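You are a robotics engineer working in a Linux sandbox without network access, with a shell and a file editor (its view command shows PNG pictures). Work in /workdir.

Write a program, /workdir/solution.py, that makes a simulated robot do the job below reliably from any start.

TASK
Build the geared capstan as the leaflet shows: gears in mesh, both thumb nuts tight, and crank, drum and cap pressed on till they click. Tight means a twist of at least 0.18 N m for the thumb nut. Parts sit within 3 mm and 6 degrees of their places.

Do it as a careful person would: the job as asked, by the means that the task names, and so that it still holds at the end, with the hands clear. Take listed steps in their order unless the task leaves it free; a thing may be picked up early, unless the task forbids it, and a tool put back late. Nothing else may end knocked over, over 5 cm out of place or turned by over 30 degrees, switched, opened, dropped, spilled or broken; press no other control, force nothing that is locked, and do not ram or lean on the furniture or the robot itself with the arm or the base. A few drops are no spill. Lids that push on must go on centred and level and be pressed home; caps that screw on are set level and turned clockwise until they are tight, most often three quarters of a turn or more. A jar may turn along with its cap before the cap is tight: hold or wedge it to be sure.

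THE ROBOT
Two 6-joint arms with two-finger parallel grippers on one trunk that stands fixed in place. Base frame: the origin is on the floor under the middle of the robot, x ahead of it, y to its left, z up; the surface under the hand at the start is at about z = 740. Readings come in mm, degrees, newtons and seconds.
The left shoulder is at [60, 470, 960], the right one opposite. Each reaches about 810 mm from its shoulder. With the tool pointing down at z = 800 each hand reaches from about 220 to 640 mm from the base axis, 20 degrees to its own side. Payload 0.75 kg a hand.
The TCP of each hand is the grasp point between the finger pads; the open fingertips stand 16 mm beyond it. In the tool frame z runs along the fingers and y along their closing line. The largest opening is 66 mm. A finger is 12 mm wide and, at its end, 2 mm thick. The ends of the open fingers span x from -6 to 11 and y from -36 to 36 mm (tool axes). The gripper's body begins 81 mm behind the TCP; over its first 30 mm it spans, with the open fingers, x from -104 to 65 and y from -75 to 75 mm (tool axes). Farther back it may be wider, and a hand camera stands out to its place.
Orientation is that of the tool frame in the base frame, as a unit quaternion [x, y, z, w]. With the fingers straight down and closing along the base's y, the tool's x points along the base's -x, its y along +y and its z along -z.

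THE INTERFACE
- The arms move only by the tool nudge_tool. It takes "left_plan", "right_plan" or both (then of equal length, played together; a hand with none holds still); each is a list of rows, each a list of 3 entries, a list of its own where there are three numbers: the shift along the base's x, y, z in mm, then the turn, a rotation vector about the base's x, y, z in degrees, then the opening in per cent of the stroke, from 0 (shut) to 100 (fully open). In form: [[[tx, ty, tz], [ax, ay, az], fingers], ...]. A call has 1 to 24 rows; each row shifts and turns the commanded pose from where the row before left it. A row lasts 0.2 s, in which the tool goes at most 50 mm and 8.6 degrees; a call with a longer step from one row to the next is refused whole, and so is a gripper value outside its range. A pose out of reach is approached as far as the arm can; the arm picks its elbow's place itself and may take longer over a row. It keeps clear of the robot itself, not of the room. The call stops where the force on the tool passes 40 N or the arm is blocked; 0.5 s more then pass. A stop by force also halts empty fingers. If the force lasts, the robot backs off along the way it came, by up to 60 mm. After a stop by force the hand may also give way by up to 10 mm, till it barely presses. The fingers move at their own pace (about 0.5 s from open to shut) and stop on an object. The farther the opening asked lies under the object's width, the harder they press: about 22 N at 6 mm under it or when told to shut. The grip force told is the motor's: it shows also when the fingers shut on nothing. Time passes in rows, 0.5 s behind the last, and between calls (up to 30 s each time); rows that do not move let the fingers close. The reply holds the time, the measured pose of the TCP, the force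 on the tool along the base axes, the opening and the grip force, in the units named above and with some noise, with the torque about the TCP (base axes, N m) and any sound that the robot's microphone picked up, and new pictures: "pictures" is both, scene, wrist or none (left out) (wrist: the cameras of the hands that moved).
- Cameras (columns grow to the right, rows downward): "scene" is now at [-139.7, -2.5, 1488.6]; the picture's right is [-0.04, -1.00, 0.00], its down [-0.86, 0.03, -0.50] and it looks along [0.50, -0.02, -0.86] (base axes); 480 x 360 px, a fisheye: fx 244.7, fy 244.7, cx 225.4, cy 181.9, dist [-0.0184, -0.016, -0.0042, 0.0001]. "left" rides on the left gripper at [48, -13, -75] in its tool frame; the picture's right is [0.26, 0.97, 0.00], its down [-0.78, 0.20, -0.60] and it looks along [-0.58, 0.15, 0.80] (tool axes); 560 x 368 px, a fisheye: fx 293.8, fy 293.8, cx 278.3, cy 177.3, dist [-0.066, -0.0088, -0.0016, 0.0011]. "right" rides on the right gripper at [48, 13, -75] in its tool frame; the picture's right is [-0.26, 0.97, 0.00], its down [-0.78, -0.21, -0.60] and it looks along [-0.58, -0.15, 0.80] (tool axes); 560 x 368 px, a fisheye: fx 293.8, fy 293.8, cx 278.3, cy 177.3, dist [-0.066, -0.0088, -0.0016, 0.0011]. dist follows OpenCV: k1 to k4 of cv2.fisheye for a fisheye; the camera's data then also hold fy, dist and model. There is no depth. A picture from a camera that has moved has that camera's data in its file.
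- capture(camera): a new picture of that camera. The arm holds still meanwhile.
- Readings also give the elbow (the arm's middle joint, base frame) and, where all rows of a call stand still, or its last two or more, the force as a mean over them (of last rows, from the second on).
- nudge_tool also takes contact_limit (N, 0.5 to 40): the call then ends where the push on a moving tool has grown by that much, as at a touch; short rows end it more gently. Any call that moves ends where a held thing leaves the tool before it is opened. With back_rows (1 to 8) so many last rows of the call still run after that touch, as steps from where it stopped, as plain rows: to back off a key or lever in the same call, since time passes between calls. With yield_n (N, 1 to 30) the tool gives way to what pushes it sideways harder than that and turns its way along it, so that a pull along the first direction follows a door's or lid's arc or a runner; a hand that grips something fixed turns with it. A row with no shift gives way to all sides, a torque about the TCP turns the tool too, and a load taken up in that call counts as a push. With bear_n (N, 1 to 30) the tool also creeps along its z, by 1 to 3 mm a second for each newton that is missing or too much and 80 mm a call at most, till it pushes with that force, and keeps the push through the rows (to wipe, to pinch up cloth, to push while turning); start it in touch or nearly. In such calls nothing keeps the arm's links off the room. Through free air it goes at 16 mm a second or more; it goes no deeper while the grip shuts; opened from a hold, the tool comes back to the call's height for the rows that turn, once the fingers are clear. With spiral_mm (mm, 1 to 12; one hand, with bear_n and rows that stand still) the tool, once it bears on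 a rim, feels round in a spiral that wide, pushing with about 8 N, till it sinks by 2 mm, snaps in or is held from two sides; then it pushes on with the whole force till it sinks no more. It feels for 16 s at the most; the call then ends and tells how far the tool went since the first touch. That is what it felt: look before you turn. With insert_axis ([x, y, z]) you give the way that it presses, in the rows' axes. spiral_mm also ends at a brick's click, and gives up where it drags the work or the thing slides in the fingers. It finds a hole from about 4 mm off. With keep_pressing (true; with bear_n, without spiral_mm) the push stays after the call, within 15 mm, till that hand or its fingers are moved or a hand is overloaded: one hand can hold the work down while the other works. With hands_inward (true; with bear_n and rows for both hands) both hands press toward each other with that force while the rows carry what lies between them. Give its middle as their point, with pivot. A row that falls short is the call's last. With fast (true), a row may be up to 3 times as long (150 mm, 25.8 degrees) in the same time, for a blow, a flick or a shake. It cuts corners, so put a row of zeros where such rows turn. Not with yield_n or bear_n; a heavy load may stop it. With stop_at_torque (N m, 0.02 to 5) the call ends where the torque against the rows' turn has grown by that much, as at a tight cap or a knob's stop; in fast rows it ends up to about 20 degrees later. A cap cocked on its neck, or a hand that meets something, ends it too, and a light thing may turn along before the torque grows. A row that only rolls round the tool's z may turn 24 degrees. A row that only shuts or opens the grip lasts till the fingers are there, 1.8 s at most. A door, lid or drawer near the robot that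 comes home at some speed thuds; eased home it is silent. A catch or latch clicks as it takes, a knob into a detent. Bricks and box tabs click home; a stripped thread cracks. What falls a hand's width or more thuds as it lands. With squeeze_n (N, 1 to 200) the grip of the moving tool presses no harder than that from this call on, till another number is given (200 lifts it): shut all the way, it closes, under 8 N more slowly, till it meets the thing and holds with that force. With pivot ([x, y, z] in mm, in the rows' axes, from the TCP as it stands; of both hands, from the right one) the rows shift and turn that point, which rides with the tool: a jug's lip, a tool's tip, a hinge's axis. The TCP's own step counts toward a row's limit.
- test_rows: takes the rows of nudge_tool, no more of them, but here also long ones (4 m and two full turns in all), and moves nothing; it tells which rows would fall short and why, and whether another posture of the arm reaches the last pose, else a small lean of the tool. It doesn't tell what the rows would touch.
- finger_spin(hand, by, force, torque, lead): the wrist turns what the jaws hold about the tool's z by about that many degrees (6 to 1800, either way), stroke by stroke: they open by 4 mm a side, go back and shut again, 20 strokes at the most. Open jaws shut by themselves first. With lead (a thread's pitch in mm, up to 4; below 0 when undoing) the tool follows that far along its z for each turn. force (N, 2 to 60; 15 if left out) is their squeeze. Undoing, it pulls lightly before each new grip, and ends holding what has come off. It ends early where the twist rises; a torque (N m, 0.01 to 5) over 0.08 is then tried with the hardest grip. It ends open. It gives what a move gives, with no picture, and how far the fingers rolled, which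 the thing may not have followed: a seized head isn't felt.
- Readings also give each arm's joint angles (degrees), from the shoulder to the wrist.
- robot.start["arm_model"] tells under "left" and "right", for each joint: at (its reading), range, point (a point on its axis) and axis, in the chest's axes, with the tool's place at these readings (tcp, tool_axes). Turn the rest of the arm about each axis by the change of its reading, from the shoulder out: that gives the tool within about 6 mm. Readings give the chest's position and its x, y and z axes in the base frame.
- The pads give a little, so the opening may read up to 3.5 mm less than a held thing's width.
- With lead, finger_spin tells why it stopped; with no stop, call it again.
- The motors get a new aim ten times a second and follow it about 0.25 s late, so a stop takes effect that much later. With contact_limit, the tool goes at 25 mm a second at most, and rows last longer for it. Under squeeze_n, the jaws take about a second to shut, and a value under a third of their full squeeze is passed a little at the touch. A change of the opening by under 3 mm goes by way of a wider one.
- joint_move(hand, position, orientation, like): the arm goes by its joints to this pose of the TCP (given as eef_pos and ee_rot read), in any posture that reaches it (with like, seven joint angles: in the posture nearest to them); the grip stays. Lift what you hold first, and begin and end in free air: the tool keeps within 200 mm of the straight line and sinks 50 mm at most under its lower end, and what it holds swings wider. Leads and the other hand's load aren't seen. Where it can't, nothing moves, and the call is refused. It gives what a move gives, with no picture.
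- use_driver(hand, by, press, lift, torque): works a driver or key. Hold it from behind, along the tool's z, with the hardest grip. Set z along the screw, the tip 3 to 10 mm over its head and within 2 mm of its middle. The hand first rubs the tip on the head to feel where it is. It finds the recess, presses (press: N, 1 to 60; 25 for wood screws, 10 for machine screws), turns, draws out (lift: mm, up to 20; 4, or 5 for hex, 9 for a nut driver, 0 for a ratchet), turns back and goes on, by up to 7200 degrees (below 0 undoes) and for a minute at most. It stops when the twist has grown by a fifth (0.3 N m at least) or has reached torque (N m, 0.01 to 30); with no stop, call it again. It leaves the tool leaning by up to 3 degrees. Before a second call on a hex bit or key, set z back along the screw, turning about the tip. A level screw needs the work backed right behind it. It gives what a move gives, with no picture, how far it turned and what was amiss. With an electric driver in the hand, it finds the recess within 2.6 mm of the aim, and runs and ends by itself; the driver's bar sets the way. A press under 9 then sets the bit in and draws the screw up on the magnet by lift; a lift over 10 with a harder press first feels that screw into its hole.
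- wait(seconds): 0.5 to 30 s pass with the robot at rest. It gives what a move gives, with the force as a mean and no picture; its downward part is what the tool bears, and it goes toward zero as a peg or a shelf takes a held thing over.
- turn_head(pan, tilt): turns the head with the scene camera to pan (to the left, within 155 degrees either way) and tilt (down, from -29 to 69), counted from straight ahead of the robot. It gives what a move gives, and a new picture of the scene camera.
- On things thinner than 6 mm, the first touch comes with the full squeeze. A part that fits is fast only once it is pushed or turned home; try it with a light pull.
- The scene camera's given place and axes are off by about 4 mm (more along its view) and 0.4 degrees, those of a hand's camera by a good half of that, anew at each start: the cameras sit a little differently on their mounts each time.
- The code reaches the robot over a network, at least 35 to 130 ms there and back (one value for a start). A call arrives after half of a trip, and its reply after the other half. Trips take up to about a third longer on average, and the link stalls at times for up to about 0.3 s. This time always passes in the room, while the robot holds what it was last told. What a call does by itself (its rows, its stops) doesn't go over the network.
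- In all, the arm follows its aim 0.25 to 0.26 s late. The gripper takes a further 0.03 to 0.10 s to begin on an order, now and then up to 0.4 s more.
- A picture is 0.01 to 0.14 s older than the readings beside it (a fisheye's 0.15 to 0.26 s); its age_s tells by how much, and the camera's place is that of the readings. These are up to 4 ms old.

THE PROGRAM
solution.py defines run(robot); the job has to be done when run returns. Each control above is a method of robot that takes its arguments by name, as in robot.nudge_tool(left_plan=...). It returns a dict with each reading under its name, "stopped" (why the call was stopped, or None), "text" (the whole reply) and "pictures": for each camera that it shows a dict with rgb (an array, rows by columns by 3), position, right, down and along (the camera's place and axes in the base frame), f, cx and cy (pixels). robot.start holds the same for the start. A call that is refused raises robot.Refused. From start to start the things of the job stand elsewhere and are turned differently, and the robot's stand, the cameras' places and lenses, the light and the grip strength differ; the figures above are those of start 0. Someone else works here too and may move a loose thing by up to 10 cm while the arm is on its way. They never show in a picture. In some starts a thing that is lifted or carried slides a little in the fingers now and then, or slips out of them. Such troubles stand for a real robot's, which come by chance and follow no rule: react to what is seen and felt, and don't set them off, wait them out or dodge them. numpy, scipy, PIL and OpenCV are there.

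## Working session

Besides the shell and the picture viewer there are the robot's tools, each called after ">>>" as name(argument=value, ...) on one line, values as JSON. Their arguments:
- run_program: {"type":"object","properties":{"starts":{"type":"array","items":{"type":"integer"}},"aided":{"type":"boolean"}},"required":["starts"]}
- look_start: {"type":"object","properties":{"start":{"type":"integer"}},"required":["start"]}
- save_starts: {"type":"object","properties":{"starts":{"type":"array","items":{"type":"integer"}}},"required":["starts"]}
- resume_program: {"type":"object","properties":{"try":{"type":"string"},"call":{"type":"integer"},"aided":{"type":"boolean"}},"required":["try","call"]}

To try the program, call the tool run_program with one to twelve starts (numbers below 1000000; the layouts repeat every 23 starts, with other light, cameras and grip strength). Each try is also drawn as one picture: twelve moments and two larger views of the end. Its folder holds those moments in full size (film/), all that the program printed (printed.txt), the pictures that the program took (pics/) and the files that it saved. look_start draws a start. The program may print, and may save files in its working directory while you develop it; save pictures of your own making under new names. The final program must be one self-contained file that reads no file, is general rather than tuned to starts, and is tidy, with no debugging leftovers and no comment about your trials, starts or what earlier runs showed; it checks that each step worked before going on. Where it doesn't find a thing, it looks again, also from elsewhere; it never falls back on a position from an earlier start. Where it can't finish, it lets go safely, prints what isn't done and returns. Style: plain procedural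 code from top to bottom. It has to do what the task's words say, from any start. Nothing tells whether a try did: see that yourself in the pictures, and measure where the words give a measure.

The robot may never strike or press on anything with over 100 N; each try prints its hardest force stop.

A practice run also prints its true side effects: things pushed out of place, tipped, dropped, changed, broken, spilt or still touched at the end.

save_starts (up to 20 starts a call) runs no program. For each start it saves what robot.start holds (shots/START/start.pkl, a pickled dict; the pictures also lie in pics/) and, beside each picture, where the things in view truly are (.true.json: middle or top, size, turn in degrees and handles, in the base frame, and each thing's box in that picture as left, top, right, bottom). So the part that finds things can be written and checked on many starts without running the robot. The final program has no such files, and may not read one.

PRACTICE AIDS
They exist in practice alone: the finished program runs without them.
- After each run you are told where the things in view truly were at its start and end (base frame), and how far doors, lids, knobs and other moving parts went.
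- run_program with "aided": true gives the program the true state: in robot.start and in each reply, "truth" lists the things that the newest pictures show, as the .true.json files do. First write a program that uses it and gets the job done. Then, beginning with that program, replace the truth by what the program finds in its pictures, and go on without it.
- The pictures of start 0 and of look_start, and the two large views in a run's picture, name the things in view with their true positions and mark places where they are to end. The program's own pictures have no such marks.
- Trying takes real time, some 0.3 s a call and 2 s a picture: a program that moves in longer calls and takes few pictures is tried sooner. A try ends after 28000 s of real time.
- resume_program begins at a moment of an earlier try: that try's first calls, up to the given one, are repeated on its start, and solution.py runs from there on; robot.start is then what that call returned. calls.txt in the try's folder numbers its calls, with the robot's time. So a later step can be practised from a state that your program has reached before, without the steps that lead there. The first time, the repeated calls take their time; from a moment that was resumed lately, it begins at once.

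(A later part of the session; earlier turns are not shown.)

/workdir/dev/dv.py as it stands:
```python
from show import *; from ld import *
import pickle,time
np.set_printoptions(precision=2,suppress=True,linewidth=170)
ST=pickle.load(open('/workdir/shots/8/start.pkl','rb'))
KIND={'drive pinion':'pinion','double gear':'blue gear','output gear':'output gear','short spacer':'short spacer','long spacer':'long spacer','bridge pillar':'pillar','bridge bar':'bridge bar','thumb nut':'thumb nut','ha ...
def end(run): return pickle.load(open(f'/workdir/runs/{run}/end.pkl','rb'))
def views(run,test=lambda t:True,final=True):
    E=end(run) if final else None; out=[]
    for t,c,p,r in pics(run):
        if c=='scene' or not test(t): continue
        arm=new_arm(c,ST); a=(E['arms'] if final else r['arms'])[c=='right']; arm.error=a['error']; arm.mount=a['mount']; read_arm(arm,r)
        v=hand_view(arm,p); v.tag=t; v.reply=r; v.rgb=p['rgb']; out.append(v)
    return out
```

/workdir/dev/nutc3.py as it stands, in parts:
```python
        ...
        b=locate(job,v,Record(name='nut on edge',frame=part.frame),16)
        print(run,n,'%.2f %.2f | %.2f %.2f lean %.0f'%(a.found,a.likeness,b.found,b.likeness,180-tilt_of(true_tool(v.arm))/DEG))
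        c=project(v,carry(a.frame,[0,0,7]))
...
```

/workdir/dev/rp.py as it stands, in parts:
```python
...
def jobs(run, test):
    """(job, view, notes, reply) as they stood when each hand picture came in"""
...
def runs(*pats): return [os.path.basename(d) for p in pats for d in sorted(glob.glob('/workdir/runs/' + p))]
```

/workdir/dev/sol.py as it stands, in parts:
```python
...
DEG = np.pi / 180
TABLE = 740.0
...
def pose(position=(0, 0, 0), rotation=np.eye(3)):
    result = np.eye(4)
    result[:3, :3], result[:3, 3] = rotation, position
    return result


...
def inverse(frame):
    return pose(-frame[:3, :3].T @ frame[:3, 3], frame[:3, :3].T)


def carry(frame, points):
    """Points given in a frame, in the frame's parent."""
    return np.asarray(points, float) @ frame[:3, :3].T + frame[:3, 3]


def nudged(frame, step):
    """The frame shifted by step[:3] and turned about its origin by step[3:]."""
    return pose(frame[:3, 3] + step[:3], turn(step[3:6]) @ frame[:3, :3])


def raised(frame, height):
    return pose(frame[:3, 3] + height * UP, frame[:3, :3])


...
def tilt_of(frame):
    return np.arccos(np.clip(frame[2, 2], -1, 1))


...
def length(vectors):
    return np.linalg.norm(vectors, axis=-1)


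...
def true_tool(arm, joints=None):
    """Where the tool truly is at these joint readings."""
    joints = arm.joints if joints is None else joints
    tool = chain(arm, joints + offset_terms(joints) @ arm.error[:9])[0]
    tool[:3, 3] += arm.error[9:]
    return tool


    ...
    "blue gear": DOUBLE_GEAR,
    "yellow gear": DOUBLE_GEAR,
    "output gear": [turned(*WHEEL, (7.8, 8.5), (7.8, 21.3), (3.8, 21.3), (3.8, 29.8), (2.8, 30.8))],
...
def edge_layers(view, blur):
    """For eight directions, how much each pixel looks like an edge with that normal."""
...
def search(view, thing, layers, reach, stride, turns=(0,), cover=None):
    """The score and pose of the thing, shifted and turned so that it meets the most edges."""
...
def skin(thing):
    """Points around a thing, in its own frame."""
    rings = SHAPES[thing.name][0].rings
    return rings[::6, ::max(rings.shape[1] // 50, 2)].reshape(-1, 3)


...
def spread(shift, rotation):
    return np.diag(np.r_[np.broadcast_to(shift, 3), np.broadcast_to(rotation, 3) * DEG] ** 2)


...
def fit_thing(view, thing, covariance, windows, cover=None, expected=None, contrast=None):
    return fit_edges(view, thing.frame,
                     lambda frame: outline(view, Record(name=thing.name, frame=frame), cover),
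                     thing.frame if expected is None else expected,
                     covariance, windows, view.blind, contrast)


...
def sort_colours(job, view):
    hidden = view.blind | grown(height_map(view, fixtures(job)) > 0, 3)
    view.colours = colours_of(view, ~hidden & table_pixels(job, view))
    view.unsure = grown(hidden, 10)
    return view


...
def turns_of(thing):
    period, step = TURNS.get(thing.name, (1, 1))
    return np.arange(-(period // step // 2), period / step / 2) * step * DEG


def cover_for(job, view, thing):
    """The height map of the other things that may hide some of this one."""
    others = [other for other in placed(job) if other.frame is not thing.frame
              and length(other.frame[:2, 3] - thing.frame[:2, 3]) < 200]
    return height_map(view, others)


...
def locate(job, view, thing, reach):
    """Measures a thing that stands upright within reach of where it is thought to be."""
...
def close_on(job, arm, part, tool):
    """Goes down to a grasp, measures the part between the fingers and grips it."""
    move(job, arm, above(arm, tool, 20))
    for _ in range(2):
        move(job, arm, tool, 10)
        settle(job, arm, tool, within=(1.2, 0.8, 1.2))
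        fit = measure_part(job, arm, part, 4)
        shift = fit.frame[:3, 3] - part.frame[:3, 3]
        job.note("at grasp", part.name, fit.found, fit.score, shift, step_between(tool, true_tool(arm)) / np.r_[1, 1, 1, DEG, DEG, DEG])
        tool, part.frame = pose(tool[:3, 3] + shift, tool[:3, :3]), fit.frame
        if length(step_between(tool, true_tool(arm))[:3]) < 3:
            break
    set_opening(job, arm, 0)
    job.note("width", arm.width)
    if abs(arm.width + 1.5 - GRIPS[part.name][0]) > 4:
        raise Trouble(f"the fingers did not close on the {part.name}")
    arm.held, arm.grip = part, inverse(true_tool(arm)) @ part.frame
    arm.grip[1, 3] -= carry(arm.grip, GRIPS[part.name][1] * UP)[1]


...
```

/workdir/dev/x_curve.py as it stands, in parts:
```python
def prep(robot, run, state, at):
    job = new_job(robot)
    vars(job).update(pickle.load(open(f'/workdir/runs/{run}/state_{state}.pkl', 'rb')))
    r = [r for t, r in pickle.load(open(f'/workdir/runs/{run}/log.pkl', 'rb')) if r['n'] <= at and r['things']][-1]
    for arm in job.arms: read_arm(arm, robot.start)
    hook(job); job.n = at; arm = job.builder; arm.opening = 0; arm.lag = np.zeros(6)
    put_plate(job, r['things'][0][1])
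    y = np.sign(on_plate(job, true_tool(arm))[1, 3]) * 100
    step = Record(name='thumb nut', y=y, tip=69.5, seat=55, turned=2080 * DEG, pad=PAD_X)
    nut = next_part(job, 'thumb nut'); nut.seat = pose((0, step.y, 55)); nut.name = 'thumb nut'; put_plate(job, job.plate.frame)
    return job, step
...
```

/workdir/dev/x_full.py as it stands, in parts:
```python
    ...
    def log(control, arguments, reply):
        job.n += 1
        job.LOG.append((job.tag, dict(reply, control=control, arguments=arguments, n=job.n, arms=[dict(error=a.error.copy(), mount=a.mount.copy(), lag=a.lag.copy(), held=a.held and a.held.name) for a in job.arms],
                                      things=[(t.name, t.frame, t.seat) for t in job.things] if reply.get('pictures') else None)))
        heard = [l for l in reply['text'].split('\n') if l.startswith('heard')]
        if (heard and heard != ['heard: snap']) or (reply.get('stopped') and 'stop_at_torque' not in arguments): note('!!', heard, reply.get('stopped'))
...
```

```bash
cd /workdir/dev && cat > g941.py <<'EOF'
from rp import *
import cv2
out=[]
for job, v, N, r in jobs('049_start941', lambda t, n: 'yellow gear' in n and ('at grasp' in n or 'hover' in n)):
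    if v.n > 235: continue
    part = [p for p in job.parts if p.name=='yellow gear'][0]
    tr = [x for x in r['truth'] if 'double' in x['name'] and x['centre'][0] > 600][0]
    print(v.n, N, 'part', part.frame[:3,3].round(1), 'truth', tr['centre'], 'joints', (v.arm.joints/DEG).round(1))
    best=[]
    for dz in (0,-3,-6,-9,-12,3):
        g = Record(name=part.name, frame=raised(part.frame, dz))
        L = edge_layers(v,1)
        g.frame = search(v, g, L, 14, 1, turns_of(part))[1]
        f = fit_thing(v, g, spread((4,4,4),(2,2,4)), (3,2,1.5))
        print('   dz', dz, 'found %.2f'%f.found, f.frame[:3,3].round(1), 'tilt %.1f'%(tilt_of(f.frame)/DEG), 'in tool', (inverse(true_tool(v.arm))@f.frame@pose((0,0,16)))[:3,3].round(1))
print([ (a.error[:9]/DEG).round(2).tolist()+a.error[9:].round(1).tolist() for a in job.arms])
print(job.arms[1].mount)
EOF
python3 g941.py; sed -n 1,30p ../runs/049_start941/notes.txt | cut -c1-200
```

```text
201 ['hover yellow gear 0.63 0.59 [-2.87 -2.62 -2.23]'] part [636.2 -29.4 740.1] truth [634.0, -34.0, 750.0] joints [ 33.6  71.   40.5  25.   22.4 -23. ]
   dz 0 found 0.49 [631.5 -32.5 738.7] tilt 1.6 in tool [42.3 -0.1 37.5]
   dz -3 found 0.68 [634.5 -31.1 736.7] tilt 0.1 in tool [42.  -0.9 41. ]
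   dz -6 found 0.53 [633.6 -31.5 736.7] tilt 0.5 in tool [42.5 -0.6 40.3]
   dz -9 found 0.61 [637.3 -29.  734.1] tilt 0.8 in tool [41.6 -1.6 45.2]
   dz -12 found 0.45 [641.6 -26.8 731. ] tilt 1.3 in tool [41.2 -2.7 50.5]
   dz 3 found 0.32 [627.7 -37.5 743.1] tilt 0.5 in tool [43.4 -0.8 29.7]
208 ['at grasp yellow gear 0.34 0.27 [-4.48 -2.62  0.14] [-1.15  1.24  1.66 -0.03 -0.01  0.57]'] part [633.3 -32.  740. ] truth [634.0, -34.0, 750.0] joints [ 39.9  75.   43.2 -49.7  19.3  67.4]
   dz 0 found 0.32 [628.6 -31.9 739.8] tilt 1.3 in tool [ 8.1  0.2 11. ]
   dz -3 found 0.58 [634.8 -31.3 737.1] tilt 0.1 in tool [ 6.7 -1.6 17.1]
   dz -6 found 0.34 [638.1 -30.9 734.9] tilt 0.7 in tool [ 6.4 -2.6 21.1]
   dz -9 found 0.33 [643.6 -27.8 731.5] tilt 0.3 in tool [ 5.4 -1.8 28. ]
   dz -12 found 0.20 [643.6 -27.7 729. ] tilt 0.3 in tool [ 7.3 -1.7 29.7]
   dz 3 found 0.32 [619.6 -31.1 742.9] tilt 1.9 in tool [10.5  4.2  3. ]
212 ['at grasp yellow gear 0.35 0.28 [ 0.04  0.65 -0.13] [-0.36 -0.38 -0.12 -0.19  0.01  0.08]'] part [628.8 -34.6 740.1] truth [634.0, -34.0, 750.0] joints [ 40.   74.   45.5 -53.7  19.1  71.8]
   dz 0 found 0.35 [629.9 -32.2 739.7] tilt 0.5 in tool [ 3.2  2.  14.8]
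   dz -3 found 0.55 [634.5 -31.  737.3] tilt 0.3 in tool [ 2.2  1.4 19.9]
   dz -6 found 0.38 [639.6 -29.  734.7] tilt 1.2 in tool [ 0.7  1.4 26. ]
   dz -9 found 0.30 [640.8 -27.4 731.4] tilt 1.7 in tool [ 2.3  2.2 29.5]
   dz -12 found 0.16 [624.7 -22.7 728.4] tilt 1.1 in tool [12.7 12.8 21. ]
   dz 3 found 0.34 [616.  -31.5 743. ] tilt 1.9 in tool [8.2 7.7 3. ]
221 ['hover yellow gear 0.54 0.51 [ 3.22  1.9  -1.16]'] part [628.9 -34.  740. ] truth [634.0, -34.0, 750.0] joints [ 34.1  68.9  45.   23.8  19.7 -20.9]
   dz 0 found 0.54 [631.7 -32.2 739.3] tilt 0.9 in tool [35.5 -2.5 42.5]
   dz -3 found 0.67 [635.3 -30.8 736.7] tilt 1.5 in tool [34.7 -3.8 47.4]
   dz -6 found 0.51 [635.3 -30.4 736. ] tilt 0.1 in tool [35.2 -3.6 47.7]
   dz -9 found 0.42 [636.  -29.9 733. ] tilt 1.7 in tool [36.9 -4.1 50.4]
   dz -12 found 0.37 [622.1 -26.  729.5] tilt 1.5 in tool [44.2  8.6 47.4]
   dz 3 found 0.35 [626.5 -35.1 742.4] tilt 2.4 in tool [36.5 -1.3 36.6]
229 ['at grasp yellow gear 0.27 0.2 [-0.89 -0.52 -0.59] [ 0.68 -0.45  0.79 -0.    0.05 -0.13]'] part [632.1 -32.1 740. ] truth [634.0, -34.0, 750.0] joints [ 38.2  74.9  41.  -25.7  19.9  40.4]
   dz 0 found 0.33 [626.1 -31.9 739.7] tilt 1.6 in tool [8.7 3.6 9.6]
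   dz -3 found 0.61 [634.9 -31.3 736.9] tilt 0.5 in tool [ 5.5  0.1 17.2]
   dz -6 found 0.38 [643.9 -30.5 733.1] tilt 2.1 in tool [ 3.2 -3.  25.5]
   dz -9 found 0.38 [643.8 -30.8 732.1] tilt 1.6 in tool [ 3.7 -3.1 26.5]
   dz -12 found 0.20 [643.2 -25.7 728.3] tilt 0.8 in tool [ 5.3  1.4 30.4]
   dz 3 found 0.36 [628.2 -34.2 742.8] tilt 1.9 in tool [6.5 0.4 7.5]
[[0.95, -0.55, 0.2, -1.99, -1.11, 0.02, 0.27, 0.03, -0.01, -3.0, 1.6, -2.6], [1.56, -0.16, 0.16, -4.95, -1.35, -2.43, 0.67, 0.03, 0.02, 1.6, 5.5, 0.2]]
[[ -0.26  -0.77  -0.58  48.66]
 [  0.97  -0.21  -0.15  14.1 ]
 [ -0.    -0.6    0.8  -75.27]
 [  0.     0.     0.     1.  ]]
[3] scene 0.9902976 [500. 165.] 0.0
[5] cal left 0 0 0 found 0.96 752.07 miss [-0.3  -1.22 -5.2   2.64  0.39 -0.88]
[7] cal left 45 10 12 found 0.97 910.98 miss [ 1.07 -0.58 -0.12  0.1  -0.18  0.16]
[9] cal left 0 25 0 found 0.96 1025.61 miss [-1.57  0.4   1.49 -0.08 -0.07  0.1 ]
[11] cal left -45 10 -12 found 0.95 898.95 miss [-0.92 -0.24 -0.3   0.07  0.52 -0.04]
[13] cal left -70 0 0 found 0.86 904.61 miss [ 0.16  2.91  1.14 -1.11  0.09 -0.05]
[15] cal left -20 0 0 found 0.93 1036.32 miss [ 0.46 -0.47 -0.71  0.07  0.1  -0.09]
[17] cal left 30 0 0 found 0.93 1130.01 miss [ 0.29 -0.32  0.26 -0.05  0.13 -0.05]
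[20] cal right 0 0 0 found 0.92 764.12 miss [-22.31 -11.81  -8.52   1.89   6.01  -4.13]
[22] cal right 45 10 12 found 0.97 844.81 miss [-2.36  1.41 -0.77  0.32  0.08  0.26]
[24] cal right 0 25 0 found 0.92 1066.2 miss [-0.23 -0.32 -1.54 -0.07 -0.5   0.07]
[26] cal right -45 10 -12 found 0.91 835.33 miss [-0.51 -0.82  1.04  0.02  0.13  0.31]
[28] cal right -70 0 0 found 0.83 878.72 miss [-0.57 -3.    0.78  0.54  0.26  0.04]
[30] cal right -20 0 0 found 0.89 1027.36 miss [ 0.22  0.7  -0.3   0.04 -0.1  -0.03]
[32] cal right 30 0 0 found 0.95 947.41 miss [-0.47  0.83  0.22  0.09  0.1   0.14]
[33] dots 8.0
[33] views 1201 [('left', array([546., 359., 914.])), ('left', array([385., -45., 931.])), ('left', array([428., 416., 914.])), ('left', array([258., 474., 914.])), ('right', array([ 341., -260.,  915
[64] is cap 0.76 [368.48   4.71]
[64] is bridge bar 0.72 [400.17 185.9 ]
[64] is pillar 0.72 [304.32 282.24]
[64] is drum 0.7 [ 404.09 -187.64]
[64] is crank 0.69 [503.45 -95.41]
[64] is pillar 0.68 [615.9  549.68]
[64] is thumb nut 0.67 [ 633.71 -248.65]
[64] is output gear 0.65 [315.11 -67.77]
[64] is short spacer 0.59 [411.83   6.28]
[64] is yellow gear 0.59 [636.17 -29.37]
[64] is blue gear 0.58 [638.54 297.15]
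[64] is long spacer 0.51 [352.29 158.36]
[64] is pinion 0.49 [440.05 418.93]
```

```bash
cd /workdir/dev && ls ../runs | tr '\n' ' ' | cut -c1-4000; echo; ls ../runs/*/log.pkl | wc -l; cat x_common.py | head -80
```

```text
002_start1 004_start0 005_start9 006_start10 006_start13 006_start8 007_start9 008_start6 009_start0 009_start6 010_start2 010_start9 011_start2 011_start9 012_start0 013_start0 014_start0 015_start0 016_start0 017_start0 018_start0 019_start0 020_start0 021_start0 022_start23 022_start24 022_start25 022_start26 022_start27 022_start28 022_start29 022_start30 022_start31 022_start32 022_start33 022_start34 023_start24 023_start26 023_start29 023_start34 024_start24 025_start24 026_start121 026_start126 026_start136 026_start26 027_start26 028_start119 028_start126 028_start129 028_start140 029_start143 029_start145 029_start146 029_start147 029_start148 029_start157 030_start230 030_start231 030_start242 030_start243 030_start245 030_start246 030_start247 030_start248 030_start250 030_start252 031_start242 031_start243 031_start246 032_start231 032_start242 032_start243 032_start246 033_start460 033_start461 033_start462 033_start463 033_start464 033_start465 033_start466 033_start467 033_start468 033_start469 033_start470 033_start471 034_start463 034_start471 035_start463 035_start472 035_start473 035_start474 035_start475 035_start476 035_start477 035_start478 035_start479 035_start480 035_start481 035_start482 036_start481 037_start479 038_start464 038_start471 038_start479 038_start481 039_start690 039_start691 039_start692 039_start693 039_start694 039_start695 039_start696 039_start697 039_start698 039_start699 039_start700 039_start701 040_start702 040_start703 040_start704 040_start705 040_start706 040_start707 040_start708 040_start709 040_start710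 040_start711 040_start712 041_start709 042_start709 043_start709 044_start709 045_start709 046_start709 047_start709 048_start709 049_start921 049_start922 049_start924 049_start926 049_start929 049_start931 049_start932 049_start933 049_start934 049_start936 049_start939 049_start941 

105


# ======== dev only
import pickle, time, copy
np.set_printoptions(precision=2, suppress=True, linewidth=170)
def dev_job(robot):
    job = Record(robot=robot, arms=[new_arm(n, robot.start) for n in ("left", "right")], tag='', LOG=[], truth={}, n=0)
    out = open('notes.txt', 'w')
    def note(*a): print('[%d]' % job.n, *[round(x, 2) if isinstance(x, float) else x for x in a], file=out, flush=True)
    def log(control, arguments, reply):
        job.n += 1
        job.LOG.append((job.tag, dict(reply, control=control, arguments=arguments, n=job.n, arms=[dict(error=a.error.copy(), mount=a.mount.copy(), lag=a.lag.copy()) for a in job.arms])))
    job.note, job.log = note, log
    return job
def truths(reply):
    return [t for t in reply.get('truth') or []]
def dump(job, **extra):
    pickle.dump(job.LOG, open('log.pkl', 'wb'))
    pickle.dump(dict(arms=[dict(vars(a), held=None) for a in job.arms], plate=job.plate.frame, **extra), open('end.pkl', 'wb'))
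def merged(*replies):
    T = []
    for r in replies:
        T += [t for t in truths(r) if not any(u['name'] == t['name'] and length(np.subtract(u['centre'], t['centre'])) < 5 for u in T)]
    return T
KIND={'drive pinion':'pinion','double gear':'blue gear','output gear':'output gear','short spacer':'short spacer','long spacer':'long spacer','bridge pillar':'pillar','bridge bar':'bridge bar','thumb nut':'thumb nut','hand crank':'crank','capstan drum':'drum','drum cap':'cap','capstan bedplate':'bedplate','capstan leaflet':'leaflet'}
D6 = np.r_[1, 1, 1, DEG, DEG, DEG]
def checkpoint(job):
    state = {k: v for k, v in vars(job).items() if k not in ('robot', 'note', 'log', 'LOG')}
    pickle.dump(state, open('state_%d.pkl' % job.n, 'wb')); job.note('checkpoint')
def restore(robot, path):
    job = dev_job(robot); vars(job).update(pickle.load(open(path, 'rb')))
    for arm in job.arms: read_arm(arm, robot.start)
    return job
def aided_start(robot):
    job = dev_job(robot); job.things, job.clutter = [], []
    for arm in job.arms:
        move(job, arm, pose(arm.shoulder + [210, -30 * arm.side, 70], tool_axes(0)), 35)
    job.tag = 'scene'
    r = play(job, job.arms[0], [row(job.arms[0])], pictures='scene')
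    T = job.T = merged(robot.start, r); n = 0
    for t in T:
        if t['name'] in KIND:
            k = KIND[t['name']]
            if k == 'blue gear':
                n += 1; k = k if n == 1 else 'yellow gear'
            job.things.append(Record(name=k, frame=on_table(*t['centre'][:2], (t['yaw'] + 90) * DEG), seat=None))
        else: job.clutter.append((*t['centre'][:2], np.hypot(*t['size'][:2]) / 2, t['size'][2]))
    job.plate = named(job, 'bedplate')[0]
    if not named(job, 'leaflet'): job.things.append(Record(name='leaflet', frame=job.plate.frame @ pose((275, 40, 0))))
    job.tag = 'cal'
    calibrate(job)
    checkpoint(job)
    return job
def named(job, name): return [t for t in job.things if t.name == name]
def true_of(reply, part):
    c = [t for t in truths(reply) if KIND.get(t['name']) == part.name.replace('yellow', 'blue')]
    t = min(c, key=lambda t: length(t['centre'][:2] - part.frame[:2, 3])) if c else None
    return t and (t['centre'], t['foot_top_z'], t['tilt'], t['yaw'])
def say(job, arm, reply, what, target=None):
    t = true_tool(arm)
    job.note(what, 'foot' if target is not None else 'tcp', (carry(inverse(target), (t @ arm.grip)[:3, 3]) if target is not None else t[:3, 3]), 'F', reply[arm.name + '_wrist_force'], 'w', arm.width, reply['stopped'] or '')
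def aided_more(job):
    job.builder = job.arms[0]
    c = job.plate.frame[:3, 3]
    job.table_spots = np.array([(x, y, TABLE) for x in np.arange(c[0] - 195, 700, 12) for y in np.arange(-300, c[1] + 420, 12)])
    for t in job.things: t.seat = getattr(t, 'seat', None)
    if length(named(job, 'blue gear')[0].frame[:2, 3] - job.builder.shoulder[:2]) > length(named(job, 'yellow gear')[0].frame[:2, 3] - job.builder.shoulder[:2]):
        a, b = named(job, 'blue gear')[0], named(job, 'yellow gear')[0]; a.name, b.name = b.name, a.name
def local(job, part): return carry(inverse(job.plate.frame), part.frame[:3, 3])
def tell(job, arm, r, what):
    extra = [l for l in r['text'].split('\n') if not l.startswith(('left_', 'right_', 'chest', 'head', 'clock', 'left joints', 'truth', 'stopped'))]
    job.note(what, 't', r['clock'], local(job, arm.held) if arm.held else true_tool(arm)[:3, 3], 'F', r[arm.name + '_wrist_force'], 'M', r[arm.name + '_moment'], 'w', arm.width, (r['stopped'] or '')[:100], str(extra)[:300])
```

```bash
cd /workdir/dev && cat > lean1.py <<'EOF'
from rp import *
import sys
def refit(job, v, part, rise):
    cover, turns, layers = cover_for(job, v, part), turns_of(part), edge_layers(v, 1)
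    mid = carry(part.frame, skin(part)).mean(axis=0); ray = mid - v.frame[:3,3]
    g = Record(name=part.name, frame=nudged(part.frame, np.r_[ray * rise / ray[2], 0,0,0]))
    g.frame = search(v, g, layers, 3, 1, turns, cover)[1]
    return fit_thing(v, g, spread((4, 4, 0.8), (0.3, 0.3, 4)), (3, 2, 1.5), cover)
for run in runs(*sys.argv[1:]):
    if not os.path.exists(f'/workdir/runs/{run}/log.pkl'): continue
    for job, v, N, r in jobs(run, lambda t, n: 'at grasp' in n):
        tl = 180 - tilt_of(true_tool(v.arm)) / DEG
        if tl < 15: continue
        line = [n for n in N if 'at grasp' in n][0]
        name = re.match(r'at grasp (.*?) \d', line)[1]
        c = [p for p in job.parts if p.name == name and p.frame is not None]
        if not c: continue
        part = min(c, key=lambda p: length(p.frame[:3,3] - true_tool(v.arm)[:3,3]))
        sort_colours(job, v)
        f0 = locate(job, v, part, 4); p0 = Record(name=name, frame=f0.frame)
        fs = [refit(job, v, p0, z) for z in (-4.5, -3, -1.5, 1.5, 3, 4.5)]
        b = max(fs + [f0], key=lambda f: f.found)
        print(run, v.n, v.arm.name[0], name, 'lean %.0f'%tl, 'f0 %.2f z %.1f'%(f0.found, f0.frame[2,3]-TABLE), ' '.join('%.2f'%f.found for f in fs), 'best z %.1f d %.1f'%(b.frame[2,3]-TABLE, length(b.frame[:2,3]-f0.frame[:2,3])), flush=True)
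EOF
(timeout 550 python3 lean1.py '049_*' '038_*' > l1.txt 2>&1 &) ; timeout 550 python3 lean1.py '033_*' '035_*' > l2.txt 2>&1; sleep 5; cat l1.txt l2.txt
```

```text
049_start921 147 l blue gear lean 20 f0 0.58 z -1.4 0.00 0.00 0.51 0.56 0.36 0.26 best z -1.4 d 0.0
049_start921 733 l drum lean 36 f0 0.80 z -0.2 0.00 1.00 0.93 0.79 0.34 0.24 best z -2.7 d 5.1
049_start921 771 r cap lean 24 f0 0.55 z 0.6 0.00 0.00 0.62 0.50 0.37 0.34 best z -0.8 d 2.6
049_start922 166 l blue gear lean 40 f0 0.71 z -0.3 0.35 0.67 0.64 0.67 0.43 0.29 best z -0.3 d 0.0
049_start922 208 r yellow gear lean 16 f0 0.65 z 0.6 0.00 0.12 0.66 0.67 0.63 0.31 best z 0.7 d 0.1
049_start922 248 r output gear lean 24 f0 0.83 z 0.2 0.20 0.11 0.84 0.88 0.88 0.82 best z 0.4 d 0.3
049_start924 280 l pillar lean 20 f0 0.89 z 0.5 0.00 0.00 0.88 0.92 0.93 0.65 best z 1.1 d 0.6
049_start924 340 l thumb nut lean 44 f0 0.52 z 0.7 0.00 0.00 0.58 0.53 0.49 0.43 best z -0.2 d 3.2
049_start926 203 l yellow gear lean 28 f0 0.67 z 0.3 0.64 0.61 0.65 0.65 0.55 0.17 best z 0.3 d 0.0
049_start926 241 r output gear lean 16 f0 0.81 z 2.2 0.55 0.85 0.85 0.84 0.83 0.84 best z 2.0 d 0.1
049_start926 304 l pillar lean 32 f0 0.97 z -0.5 0.00 0.00 0.00 0.95 0.78 0.74 best z -0.5 d 0.0
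049_start926 369 r thumb nut lean 40 f0 0.62 z -0.5 0.00 0.00 0.00 0.58 0.58 0.58 best z -0.5 d 0.0
049_start926 373 r thumb nut lean 40 f0 0.63 z -0.3 0.00 0.00 0.61 0.61 0.61 0.60 best z -0.3 d 0.0
049_start926 675 l crank lean 52 f0 0.88 z -0.7 0.76 0.83 0.77 0.90 0.45 0.33 best z -0.6 d 0.2
049_start926 759 r cap lean 52 f0 0.54 z -0.4 0.00 0.00 0.36 0.76 0.76 0.35 best z 1.8 d 7.6
049_start926 767 r cap lean 52 f0 0.41 z 0.2 0.00 0.00 0.73 0.81 0.78 0.30 best z 1.8 d 8.8
049_start929 128 l pinion lean 32 f0 0.85 z -0.7 1.00 0.21 0.84 0.83 0.83 0.82 best z -5.2 d 9.2
049_start929 239 r output gear lean 20 f0 0.75 z -0.3 0.24 0.48 0.66 0.84 0.87 0.28 best z 0.3 d 0.5
049_start929 299 l pillar lean 16 f0 0.85 z -0.6 0.00 0.00 0.00 0.87 0.88 0.73 best z -0.0 d 0.5
049_start931 160 l blue gear lean 16 f0 0.68 z -1.5 0.00 0.68 0.41 0.66 0.36 0.26 best z -1.5 d 0.0
049_start931 205 l yellow gear lean 47 f0 0.65 z -0.4 0.00 0.53 0.51 0.63 0.37 0.28 best z -0.4 d 0.0
049_start932 241 l output gear lean 24 f0 0.86 z -0.8 0.24 0.17 0.73 0.85 0.85 0.23 best z -0.8 d 0.0
049_start932 787 r cap lean 36 f0 0.82 z -0.7 0.00 0.00 0.00 0.84 0.33 0.35 best z -0.3 d 0.6
049_start933 129 l pinion lean 24 f0 0.94 z -0.6 0.18 0.42 0.61 0.93 0.90 0.86 best z -0.6 d 0.0
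049_start933 340 l thumb nut lean 32 f0 0.69 z -1.4 0.00 0.00 0.00 0.85 0.65 0.50 best z -1.4 d 0.1
049_start934 221 r yellow gear lean 16 f0 0.58 z -1.1 0.34 0.00 0.49 0.59 0.30 0.23 best z -1.1 d 0.0
049_start934 696 l crank lean 48 f0 0.88 z -0.3 0.80 0.80 0.78 0.85 0.51 0.32 best z -0.3 d 0.0
049_start936 603 l crank lean 20 f0 0.82 z -0.4 0.26 0.00 0.00 0.82 0.78 0.45 best z -0.3 d 0.2
049_start936 671 r cap lean 28 f0 0.56 z -0.6 0.00 0.00 0.00 0.52 0.30 0.26 best z -0.6 d 0.0
049_start939 144 l pinion lean 40 f0 0.89 z -0.8 0.48 0.38 0.69 0.86 0.86 0.36 best z -0.8 d 0.0
049_start941 168 l blue gear lean 16 f0 0.61 z -0.0 0.45 0.31 0.56 0.62 0.61 0.32 best z 0.0 d 0.0
049_start941 208 r yellow gear lean 52 f0 0.34 z 0.1 0.42 0.45 0.44 0.31 0.22 0.20 best z -3.2 d 9.6
049_start941 212 r yellow gear lean 52 f0 0.35 z 0.0 0.81 0.49 0.33 0.33 0.24 0.19 best z -4.4 d 16.7
049_start941 229 r yellow gear lean 48 f0 0.27 z -0.6 0.71 0.56 0.56 0.28 0.23 0.24 best z -5.1 d 14.4
038_start464 277 l pillar lean 20 f0 0.87 z 0.2 0.00 0.00 0.91 0.87 0.88 0.58 best z -0.8 d 1.5
038_start464 333 l thumb nut lean 44 f0 0.42 z 0.4 0.00 0.00 0.55 0.44 0.55 0.49 best z -0.7 d 0.6
038_start471 164 l blue gear lean 16 f0 0.66 z -2.0 0.51 0.68 0.68 0.61 0.72 0.39 best z -1.7 d 0.1
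038_start471 204 l yellow gear lean 48 f0 0.58 z -0.4 0.28 0.49 0.40 0.41 0.27 0.25 best z -0.4 d 0.0
038_start479 145 l pinion lean 40 f0 0.67 z -0.1 0.22 0.44 0.84 0.84 0.76 0.30 best z -0.0 d 0.9
038_start481 169 l blue gear lean 16 f0 0.64 z -0.3 0.23 0.19 0.28 0.64 0.66 0.33 best z -0.2 d 0.1
038_start481 207 r yellow gear lean 48 f0 0.29 z -0.6 0.72 0.46 0.67 0.27 0.20 0.23 best z -4.7 d 10.4
038_start481 356 r thumb nut lean 20 f0 0.49 z -0.9 0.00 0.00 0.00 0.46 0.34 0.31 best z -0.9 d 0.0
038_start481 499 r thumb nut lean 16 f0 0.49 z -0.9 1.00 1.00 1.00 0.16 0.28 0.24 best z -5.4 d 4.9
033_start460 107 l long spacer lean 16 f0 0.69 z -0.4 0.00 0.00 0.00 0.76 0.58 0.51 best z -0.3 d 0.4
033_start460 177 l blue gear lean 24 f0 0.64 z -0.3 0.37 0.00 0.41 0.65 0.48 0.22 best z -0.3 d 0.1
033_start460 261 r output gear lean 36 f0 0.74 z -0.2 0.00 0.61 0.78 0.74 0.74 0.15 best z -0.5 d 0.4
033_start460 648 l crank lean 40 f0 0.84 z -0.9 0.00 0.00 0.00 0.76 0.50 0.41 best z -0.9 d 0.0
033_start461 172 l blue gear lean 20 f0 0.63 z -1.3 0.92 0.38 0.38 0.61 0.63 0.32 best z -5.7 d 2.4
033_start461 178 l blue gear lean 20 f0 0.58 z -1.6 0.17 0.14 0.22 0.60 0.61 0.21 best z -1.5 d 0.1
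033_start461 742 l drum lean 36 f0 0.81 z -0.4 0.00 0.00 0.93 0.86 0.33 0.25 best z -2.2 d 2.6
033_start461 778 r cap lean 24 f0 0.56 z 0.2 0.00 0.00 0.81 0.53 0.30 0.47 best z -1.4 d 3.0
033_start462 165 l blue gear lean 40 f0 0.70 z -0.2 0.00 0.47 0.66 0.71 0.30 0.27 best z -0.1 d 0.1
033_start462 208 r yellow gear lean 16 f0 0.63 z 0.9 0.29 0.32 0.35 0.62 0.64 0.30 best z 1.4 d 0.4
033_start462 255 r output gear lean 24 f0 0.88 z 0.9 0.44 0.18 0.92 0.91 0.91 0.29 best z 0.8 d 0.1
033_start463 182 l yellow gear lean 28 f0 0.67 z -0.1 0.32 0.44 0.52 0.67 0.30 0.27 best z -0.1 d 0.0
033_start463 216 r output gear lean 16 f0 0.87 z 1.0 0.39 0.40 0.89 0.90 0.88 0.85 best z 1.2 d 0.2
033_start464 276 l pillar lean 20 f0 0.89 z 0.1 0.00 0.00 0.85 0.88 0.89 0.61 best z 0.1 d 0.0
033_start464 341 l thumb nut lean 44 f0 0.62 z 0.6 0.00 0.00 0.63 0.67 0.36 0.34 best z 0.7 d 0.4
033_start464 343 l thumb nut lean 44 f0 0.66 z 0.6 0.00 0.00 0.00 0.71 0.46 0.30 best z 0.7 d 0.2
033_start465 224 l output gear lean 36 f0 0.90 z -1.7 0.93 0.77 0.87 0.92 0.89 0.29 best z -6.2 d 8.6
033_start465 337 r thumb nut lean 24 f0 0.80 z -0.9 0.00 0.00 0.00 0.97 0.90 0.59 best z -0.8 d 0.1
033_start465 625 r crank lean 40 f0 0.83 z -0.3 0.00 0.00 0.81 0.86 0.46 0.42 best z 0.0 d 0.5
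033_start465 665 r drum lean 20 f0 0.82 z 0.3 0.00 0.00 0.78 0.83 0.58 0.25 best z 0.5 d 0.2
033_start466 181 l yellow gear lean 28 f0 0.62 z -0.7 0.50 0.54 0.47 0.61 0.35 0.24 best z -0.7 d 0.0
033_start466 217 r output gear lean 16 f0 0.84 z 2.8 0.40 0.88 0.86 0.88 0.88 0.84 best z 3.3 d 0.4
033_start466 274 l pillar lean 32 f0 0.98 z -1.4 0.00 0.00 0.00 0.97 0.73 0.69 best z -1.4 d 0.0
033_start466 343 r thumb nut lean 40 f0 0.64 z 0.2 0.00 0.00 0.89 0.81 0.60 0.62 best z 0.1 d 0.4
033_start466 345 r thumb nut lean 40 f0 0.66 z 0.0 0.00 0.00 0.00 0.57 0.64 0.59 best z 0.0 d 0.0
033_start466 626 l crank lean 52 f0 0.79 z -1.4 0.79 0.81 0.93 0.71 0.44 0.42 best z -2.6 d 3.2
033_start466 708 r cap lean 52 f0 0.58 z 0.1 0.00 0.00 0.35 0.84 0.84 0.39 best z 2.6 d 7.6
033_start466 714 r cap lean 52 f0 0.51 z -0.1 0.00 0.00 0.42 0.85 0.85 0.43 best z 2.6 d 8.0
033_start467 204 l output gear lean 24 f0 0.91 z -0.8 0.10 0.00 0.94 0.89 0.90 0.87 best z -1.2 d 0.3
033_start467 437 l thumb nut lean 16 f0 0.81 z -1.2 0.00 0.00 0.00 0.89 0.84 0.44 best z -1.2 d 0.0
033_start467 623 r drum lean 32 f0 0.82 z 1.0 0.00 0.00 0.81 0.87 0.34 0.34 best z 1.4 d 0.4
033_start468 174 r yellow gear lean 40 f0 0.57 z 1.1 0.19 0.44 0.41 0.60 0.30 0.24 best z 1.3 d 0.6
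033_start468 177 r yellow gear lean 40 f0 0.60 z 1.3 0.00 0.70 0.54 0.61 0.19 0.23 best z -1.8 d 3.7
033_start469 131 l pinion lean 32 f0 0.91 z -0.7 0.00 0.32 0.30 0.92 0.86 0.83 best z -0.6 d 0.1
033_start469 245 r output gear lean 20 f0 0.72 z -0.3 0.09 0.00 0.51 0.76 0.81 0.72 best z 0.0 d 0.3
033_start469 297 l pillar lean 16 f0 0.90 z -0.6 0.00 0.00 0.00 0.88 0.86 0.56 best z -0.6 d 0.0
033_start470 173 l yellow gear lean 24 f0 0.63 z -0.2 0.16 0.29 0.26 0.68 0.33 0.24 best z -0.1 d 0.1
033_start470 685 r drum lean 20 f0 0.83 z 1.0 0.00 0.00 0.79 0.80 0.71 0.25 best z 1.0 d 0.0
033_start471 155 l blue gear lean 16 f0 0.63 z -2.1 0.00 0.42 0.55 0.68 0.65 0.34 best z -2.1 d 0.0
033_start471 196 l yellow gear lean 48 f0 0.54 z -0.3 0.81 0.35 0.54 0.48 0.26 0.19 best z -5.1 d 12.2
035_start463 175 l yellow gear lean 28 f0 0.65 z -0.1 0.25 0.33 0.54 0.62 0.53 0.25 best z -0.1 d 0.0
035_start463 211 r output gear lean 16 f0 0.88 z 1.2 0.37 0.06 0.85 0.88 0.89 0.84 best z 1.6 d 0.3
035_start472 241 l output gear lean 24 f0 0.91 z -1.0 0.00 0.08 0.93 0.92 0.91 0.89 best z -1.3 d 0.3
035_start472 740 r cap lean 36 f0 0.63 z -0.7 0.00 0.00 0.00 0.54 0.31 0.25 best z -0.7 d 0.0
035_start473 133 l pinion lean 24 f0 0.92 z -0.8 0.22 0.07 0.95 0.97 0.95 0.81 best z -0.7 d 0.1
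035_start473 225 l yellow gear lean 48 f0 0.55 z 0.1 0.49 0.50 0.48 0.52 0.30 0.24 best z 0.1 d 0.0
035_start473 279 l output gear lean 20 f0 0.83 z -0.5 0.16 0.24 0.95 0.84 0.84 0.87 best z -2.0 d 0.1
035_start473 385 l thumb nut lean 32 f0 0.69 z -1.3 0.00 0.00 0.00 0.92 0.38 0.51 best z -1.2 d 0.2
035_start474 636 l crank lean 48 f0 0.90 z -0.5 0.82 0.43 0.89 0.84 0.52 0.51 best z -0.5 d 0.0
035_start475 298 l thumb nut lean 24 f0 0.89 z -1.1 0.00 0.00 0.00 0.97 0.57 0.54 best z -1.1 d 0.1
035_start475 439 r thumb nut lean 28 f0 0.74 z -0.7 0.00 0.00 0.00 0.86 0.77 0.42 best z -0.4 d 0.5
035_start476 220 r output gear lean 16 f0 0.86 z -0.2 0.16 0.17 0.90 0.91 0.92 0.92 best z 0.1 d 0.3
035_start476 630 l crank lean 20 f0 0.84 z -0.5 0.00 0.78 0.00 0.79 0.87 0.45 best z -0.1 d 0.4
035_start476 701 r cap lean 28 f0 0.52 z -0.8 0.00 0.00 0.00 0.37 0.33 0.27 best z -0.8 d 0.0
035_start478 89 r short spacer lean 28 f0 0.80 z -1.4 0.00 0.00 0.00 0.87 0.67 0.60 best z -1.3 d 0.1
035_start478 191 r blue gear lean 44 f0 0.62 z -0.7 0.42 0.46 0.64 0.62 0.34 0.30 best z -0.9 d 0.3
035_start478 265 l output gear lean 20 f0 0.85 z -0.3 0.09 0.00 0.68 0.85 0.85 0.84 best z -0.3 d 0.0
035_start479 144 l pinion lean 40 f0 0.86 z -0.5 0.24 0.32 0.81 0.84 0.83 0.57 best z -0.5 d 0.0
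035_start480 257 r output gear lean 16 f0 0.80 z -1.1 0.00 0.00 0.69 0.85 0.86 0.27 best z -0.9 d 0.1
035_start480 504 l thumb nut lean 24 f0 0.90 z -1.3 0.00 0.00 0.00 1.00 1.00 0.55 best z -1.2 d 0.1
035_start481 172 l blue gear lean 16 f0 0.64 z -0.2 0.38 0.13 0.47 0.61 0.66 0.38 best z 0.1 d 0.2
035_start481 212 r yellow gear lean 52 f0 0.34 z -0.2 0.37 0.49 0.64 0.29 0.21 0.20 best z -2.7 d 4.6
035_start481 215 r yellow gear lean 52 f0 0.35 z -0.7 1.00 0.85 0.42 0.25 0.22 0.26 best z -5.2 d 12.5
035_start481 375 r upturned nut lean 36 f0 0.44 z 0.3 0.00 0.00 0.44 0.42 0.33 0.29 best z 0.1 d 0.3
035_start481 413 l upturned nut lean 40 f0 0.64 z -0.1 0.00 0.00 0.00 0.67 0.55 0.32 best z 0.6 d 1.6
035_start481 576 r upturned nut lean 40 f0 0.37 z -0.6 0.00 0.00 0.34 0.39 0.40 0.41 best z 3.6 d 7.2
035_start481 615 l upturned nut lean 40 f0 0.64 z 0.1 0.00 0.00 0.00 0.61 0.50 0.39 best z 0.1 d 0.0
035_start482 193 l yellow gear lean 28 f0 0.65 z -0.4 0.34 0.53 0.46 0.64 0.32 0.39 best z -0.4 d 0.0
035_start482 481 r thumb nut lean 16 f0 0.84 z 1.1 0.00 0.00 0.92 0.90 0.88 0.56 best z 0.6 d 0.6
```

```bash
cd /workdir/dev && sed -i 's/p0 = Record(name=name, frame=f0.frame)/part.frame = f0.frame; p0 = part/; s/if tl < 15: continue/if tl < 27: continue/' lean1.py && (timeout 550 python3 lean1.py '049_*' '038_*' '029_*' > l1.txt 2>&1 &) ; timeout 550 python3 lean1.py '033_*' '035_*' > l2.txt 2>&1; sleep 5; cat l1.txt l2.txt | awk '{print}' | cut -c5-
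```

```text
start921 733 l drum lean 36 f0 0.80 z -0.2 0.31 0.69 0.77 0.77 0.29 0.23 best z -0.2 d 0.0
start922 166 l blue gear lean 40 f0 0.71 z -0.3 0.32 0.52 0.72 0.72 0.30 0.28 best z -0.4 d 0.2
start924 340 l thumb nut lean 44 f0 0.52 z 0.7 0.55 0.64 0.57 0.53 0.49 0.43 best z -2.1 d 9.9
start926 203 l yellow gear lean 28 f0 0.67 z 0.3 0.39 0.68 0.68 0.67 0.65 0.24 best z 0.2 d 0.1
start926 304 l pillar lean 32 f0 0.97 z -0.5 0.47 0.46 0.98 0.97 0.78 0.74 best z -0.6 d 0.2
start926 369 r thumb nut lean 40 f0 0.62 z -0.5 0.36 0.46 0.62 0.61 0.58 0.58 best z -1.1 d 1.7
start926 373 r thumb nut lean 40 f0 0.63 z -0.3 0.38 0.52 0.71 0.61 0.61 0.60 best z -1.2 d 2.6
start926 675 l crank lean 52 f0 0.88 z -0.7 0.35 0.48 0.89 0.90 0.45 0.33 best z -0.6 d 0.2
start926 759 r cap lean 52 f0 0.54 z -0.4 0.33 0.35 0.54 0.76 0.76 0.35 best z 1.8 d 7.6
start926 767 r cap lean 52 f0 0.41 z 0.2 0.28 0.31 0.38 0.81 0.78 0.30 best z 1.8 d 8.8
start929 128 l pinion lean 32 f0 0.85 z -0.7 0.77 0.81 0.86 0.84 0.83 0.82 best z -0.9 d 0.2
start931 205 l yellow gear lean 47 f0 0.65 z -0.4 0.38 0.37 0.54 0.45 0.36 0.28 best z -0.4 d 0.0
start932 787 r cap lean 36 f0 0.82 z -0.7 0.40 0.38 0.78 0.78 0.33 0.35 best z -0.7 d 0.0
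start933 340 l thumb nut lean 32 f0 0.69 z -1.4 0.60 0.64 0.70 0.70 0.65 0.50 best z -2.0 d 0.9
start934 696 l crank lean 48 f0 0.88 z -0.3 0.41 0.47 0.74 0.84 0.51 0.32 best z -0.3 d 0.0
start936 671 r cap lean 28 f0 0.56 z -0.6 0.36 0.53 0.59 0.55 0.30 0.26 best z -1.3 d 1.0
start939 144 l pinion lean 40 f0 0.89 z -0.8 0.38 0.81 0.84 0.85 0.84 0.36 best z -0.8 d 0.0
start941 208 r yellow gear lean 52 f0 0.34 z 0.1 0.46 0.58 0.40 0.30 0.20 0.23 best z -2.9 d 6.9
start941 212 r yellow gear lean 52 f0 0.35 z 0.0 0.34 0.48 0.57 0.31 0.24 0.19 best z -2.5 d 6.3
start941 229 r yellow gear lean 48 f0 0.27 z -0.6 0.44 0.56 0.63 0.32 0.22 0.26 best z -2.9 d 3.9
start464 333 l thumb nut lean 44 f0 0.42 z 0.4 0.54 0.59 0.50 0.43 0.55 0.49 best z -3.4 d 9.1
start471 204 l yellow gear lean 48 f0 0.58 z -0.4 0.30 0.44 0.51 0.57 0.29 0.23 best z -0.4 d 0.0
start479 145 l pinion lean 40 f0 0.67 z -0.1 0.78 0.82 0.86 0.82 0.75 0.35 best z -0.5 d 1.6
start481 207 r yellow gear lean 48 f0 0.29 z -0.6 0.42 0.58 0.66 0.29 0.20 0.23 best z -2.4 d 3.1
start143 632 r crank lean 32 f0 0.85 z -0.8 0.35 0.49 0.85 0.85 0.48 0.38 best z -1.0 d 0.3
start146 187 r yellow gear lean 32 f0 0.50 z 0.6 0.35 0.41 0.59 0.57 0.57 0.19 best z 0.7 d 0.1
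start146 192 r yellow gear lean 32 f0 0.63 z 1.2 0.30 0.34 0.62 0.62 0.26 0.22 best z 1.2 d 0.0
start157 149 l pinion lean 28 f0 0.90 z -0.2 0.80 0.66 0.89 0.88 0.86 0.83 best z -0.2 d 0.0
start460 261 r output gear lean 36 f0 0.74 z -0.2 0.22 0.74 0.75 0.72 0.73 0.23 best z -0.4 d 0.2
start460 648 l crank lean 40 f0 0.84 z -0.9 0.32 0.76 0.82 0.81 0.46 0.43 best z -0.9 d 0.0
start461 742 l drum lean 36 f0 0.81 z -0.4 0.32 0.72 0.84 0.81 0.33 0.25 best z -0.4 d 0.1
start462 165 l blue gear lean 40 f0 0.70 z -0.2 0.40 0.29 0.69 0.68 0.28 0.27 best z -0.2 d 0.0
start463 182 l yellow gear lean 28 f0 0.67 z -0.1 0.36 0.43 0.66 0.62 0.33 0.28 best z -0.1 d 0.0
start464 341 l thumb nut lean 44 f0 0.62 z 0.6 0.52 0.59 0.58 0.67 0.36 0.34 best z 0.7 d 0.4
start464 343 l thumb nut lean 44 f0 0.66 z 0.6 0.62 0.62 0.62 0.65 0.46 0.30 best z 0.6 d 0.0
start465 224 l output gear lean 36 f0 0.90 z -1.7 0.29 0.86 0.89 0.89 0.88 0.29 best z -1.7 d 0.0
start465 625 r crank lean 40 f0 0.83 z -0.3 0.33 0.50 0.88 0.80 0.46 0.42 best z -0.4 d 0.3
start466 181 l yellow gear lean 28 f0 0.62 z -0.7 0.35 0.41 0.61 0.62 0.34 0.24 best z -0.6 d 0.1
start466 274 l pillar lean 32 f0 0.98 z -1.4 0.51 0.93 0.95 0.98 0.73 0.69 best z -1.3 d 0.0
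start466 343 r thumb nut lean 40 f0 0.64 z 0.2 0.41 0.45 0.51 0.60 0.60 0.62 best z 0.2 d 0.0
start466 345 r thumb nut lean 40 f0 0.66 z 0.0 0.46 0.54 0.47 0.67 0.64 0.59 best z 1.4 d 3.7
start466 626 l crank lean 52 f0 0.79 z -1.4 0.50 0.48 0.83 0.71 0.44 0.42 best z -2.1 d 2.4
start466 708 r cap lean 52 f0 0.58 z 0.1 0.45 0.56 0.60 0.84 0.84 0.39 best z 2.6 d 7.6
start466 714 r cap lean 52 f0 0.51 z -0.1 0.44 0.51 0.50 0.85 0.85 0.43 best z 2.6 d 8.0
start467 623 r drum lean 32 f0 0.82 z 1.0 0.28 0.77 0.79 0.84 0.37 0.31 best z 1.2 d 0.2
start468 174 r yellow gear lean 40 f0 0.57 z 1.1 0.34 0.36 0.60 0.59 0.30 0.25 best z 1.1 d 0.1
start468 177 r yellow gear lean 40 f0 0.60 z 1.3 0.33 0.37 0.60 0.52 0.30 0.23 best z 0.9 d 0.6
start469 131 l pinion lean 32 f0 0.91 z -0.7 0.56 0.85 0.90 0.91 0.87 0.82 best z -0.6 d 0.1
start471 196 l yellow gear lean 48 f0 0.54 z -0.3 0.23 0.28 0.53 0.36 0.25 0.23 best z -0.3 d 0.0
start463 175 l yellow gear lean 28 f0 0.65 z -0.1 0.30 0.54 0.66 0.64 0.37 0.23 best z -0.3 d 0.2
start472 740 r cap lean 36 f0 0.63 z -0.7 0.29 0.49 0.59 0.59 0.31 0.25 best z -0.7 d 0.0
start473 225 l yellow gear lean 48 f0 0.55 z 0.1 0.28 0.32 0.57 0.43 0.31 0.24 best z -0.4 d 0.8
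start473 385 l thumb nut lean 32 f0 0.69 z -1.3 0.59 0.64 0.71 0.69 0.38 0.51 best z -1.9 d 1.1
start474 636 l crank lean 48 f0 0.90 z -0.5 0.40 0.43 0.90 0.84 0.53 0.51 best z -0.6 d 0.2
start475 439 r thumb nut lean 28 f0 0.74 z -0.7 0.48 0.59 0.73 0.76 0.72 0.42 best z -0.5 d 0.3
start476 701 r cap lean 28 f0 0.52 z -0.8 0.36 0.31 0.48 0.50 0.33 0.27 best z -0.8 d 0.0
start478 89 r short spacer lean 28 f0 0.80 z -1.4 0.61 0.79 0.83 0.81 0.64 0.60 best z -2.5 d 1.6
start478 191 r blue gear lean 44 f0 0.62 z -0.7 0.26 0.30 0.66 0.58 0.35 0.30 best z -0.8 d 0.1
start479 144 l pinion lean 40 f0 0.86 z -0.5 0.68 0.85 0.84 0.83 0.81 0.27 best z -0.5 d 0.0
start481 212 r yellow gear lean 52 f0 0.34 z -0.2 0.46 0.37 0.50 0.25 0.27 0.21 best z -2.2 d 3.3
start481 215 r yellow gear lean 52 f0 0.35 z -0.7 0.35 0.43 0.61 0.22 0.19 0.18 best z -2.7 d 3.7
start481 375 r upturned nut lean 36 f0 0.44 z 0.3 0.31 0.35 0.42 0.44 0.33 0.29 best z 0.3 d 0.0
start481 413 l upturned nut lean 40 f0 0.64 z -0.1 0.47 0.54 0.59 0.66 0.55 0.32 best z 0.6 d 1.6
start481 576 r upturned nut lean 40 f0 0.37 z -0.6 0.34 0.39 0.36 0.39 0.40 0.41 best z 3.6 d 7.2
start481 615 l upturned nut lean 40 f0 0.64 z 0.1 0.39 0.65 0.65 0.60 0.50 0.39 best z -1.5 d 2.6
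start482 193 l yellow gear lean 28 f0 0.65 z -0.4 0.32 0.51 0.65 0.65 0.33 0.33 best z -0.4 d 0.0
```

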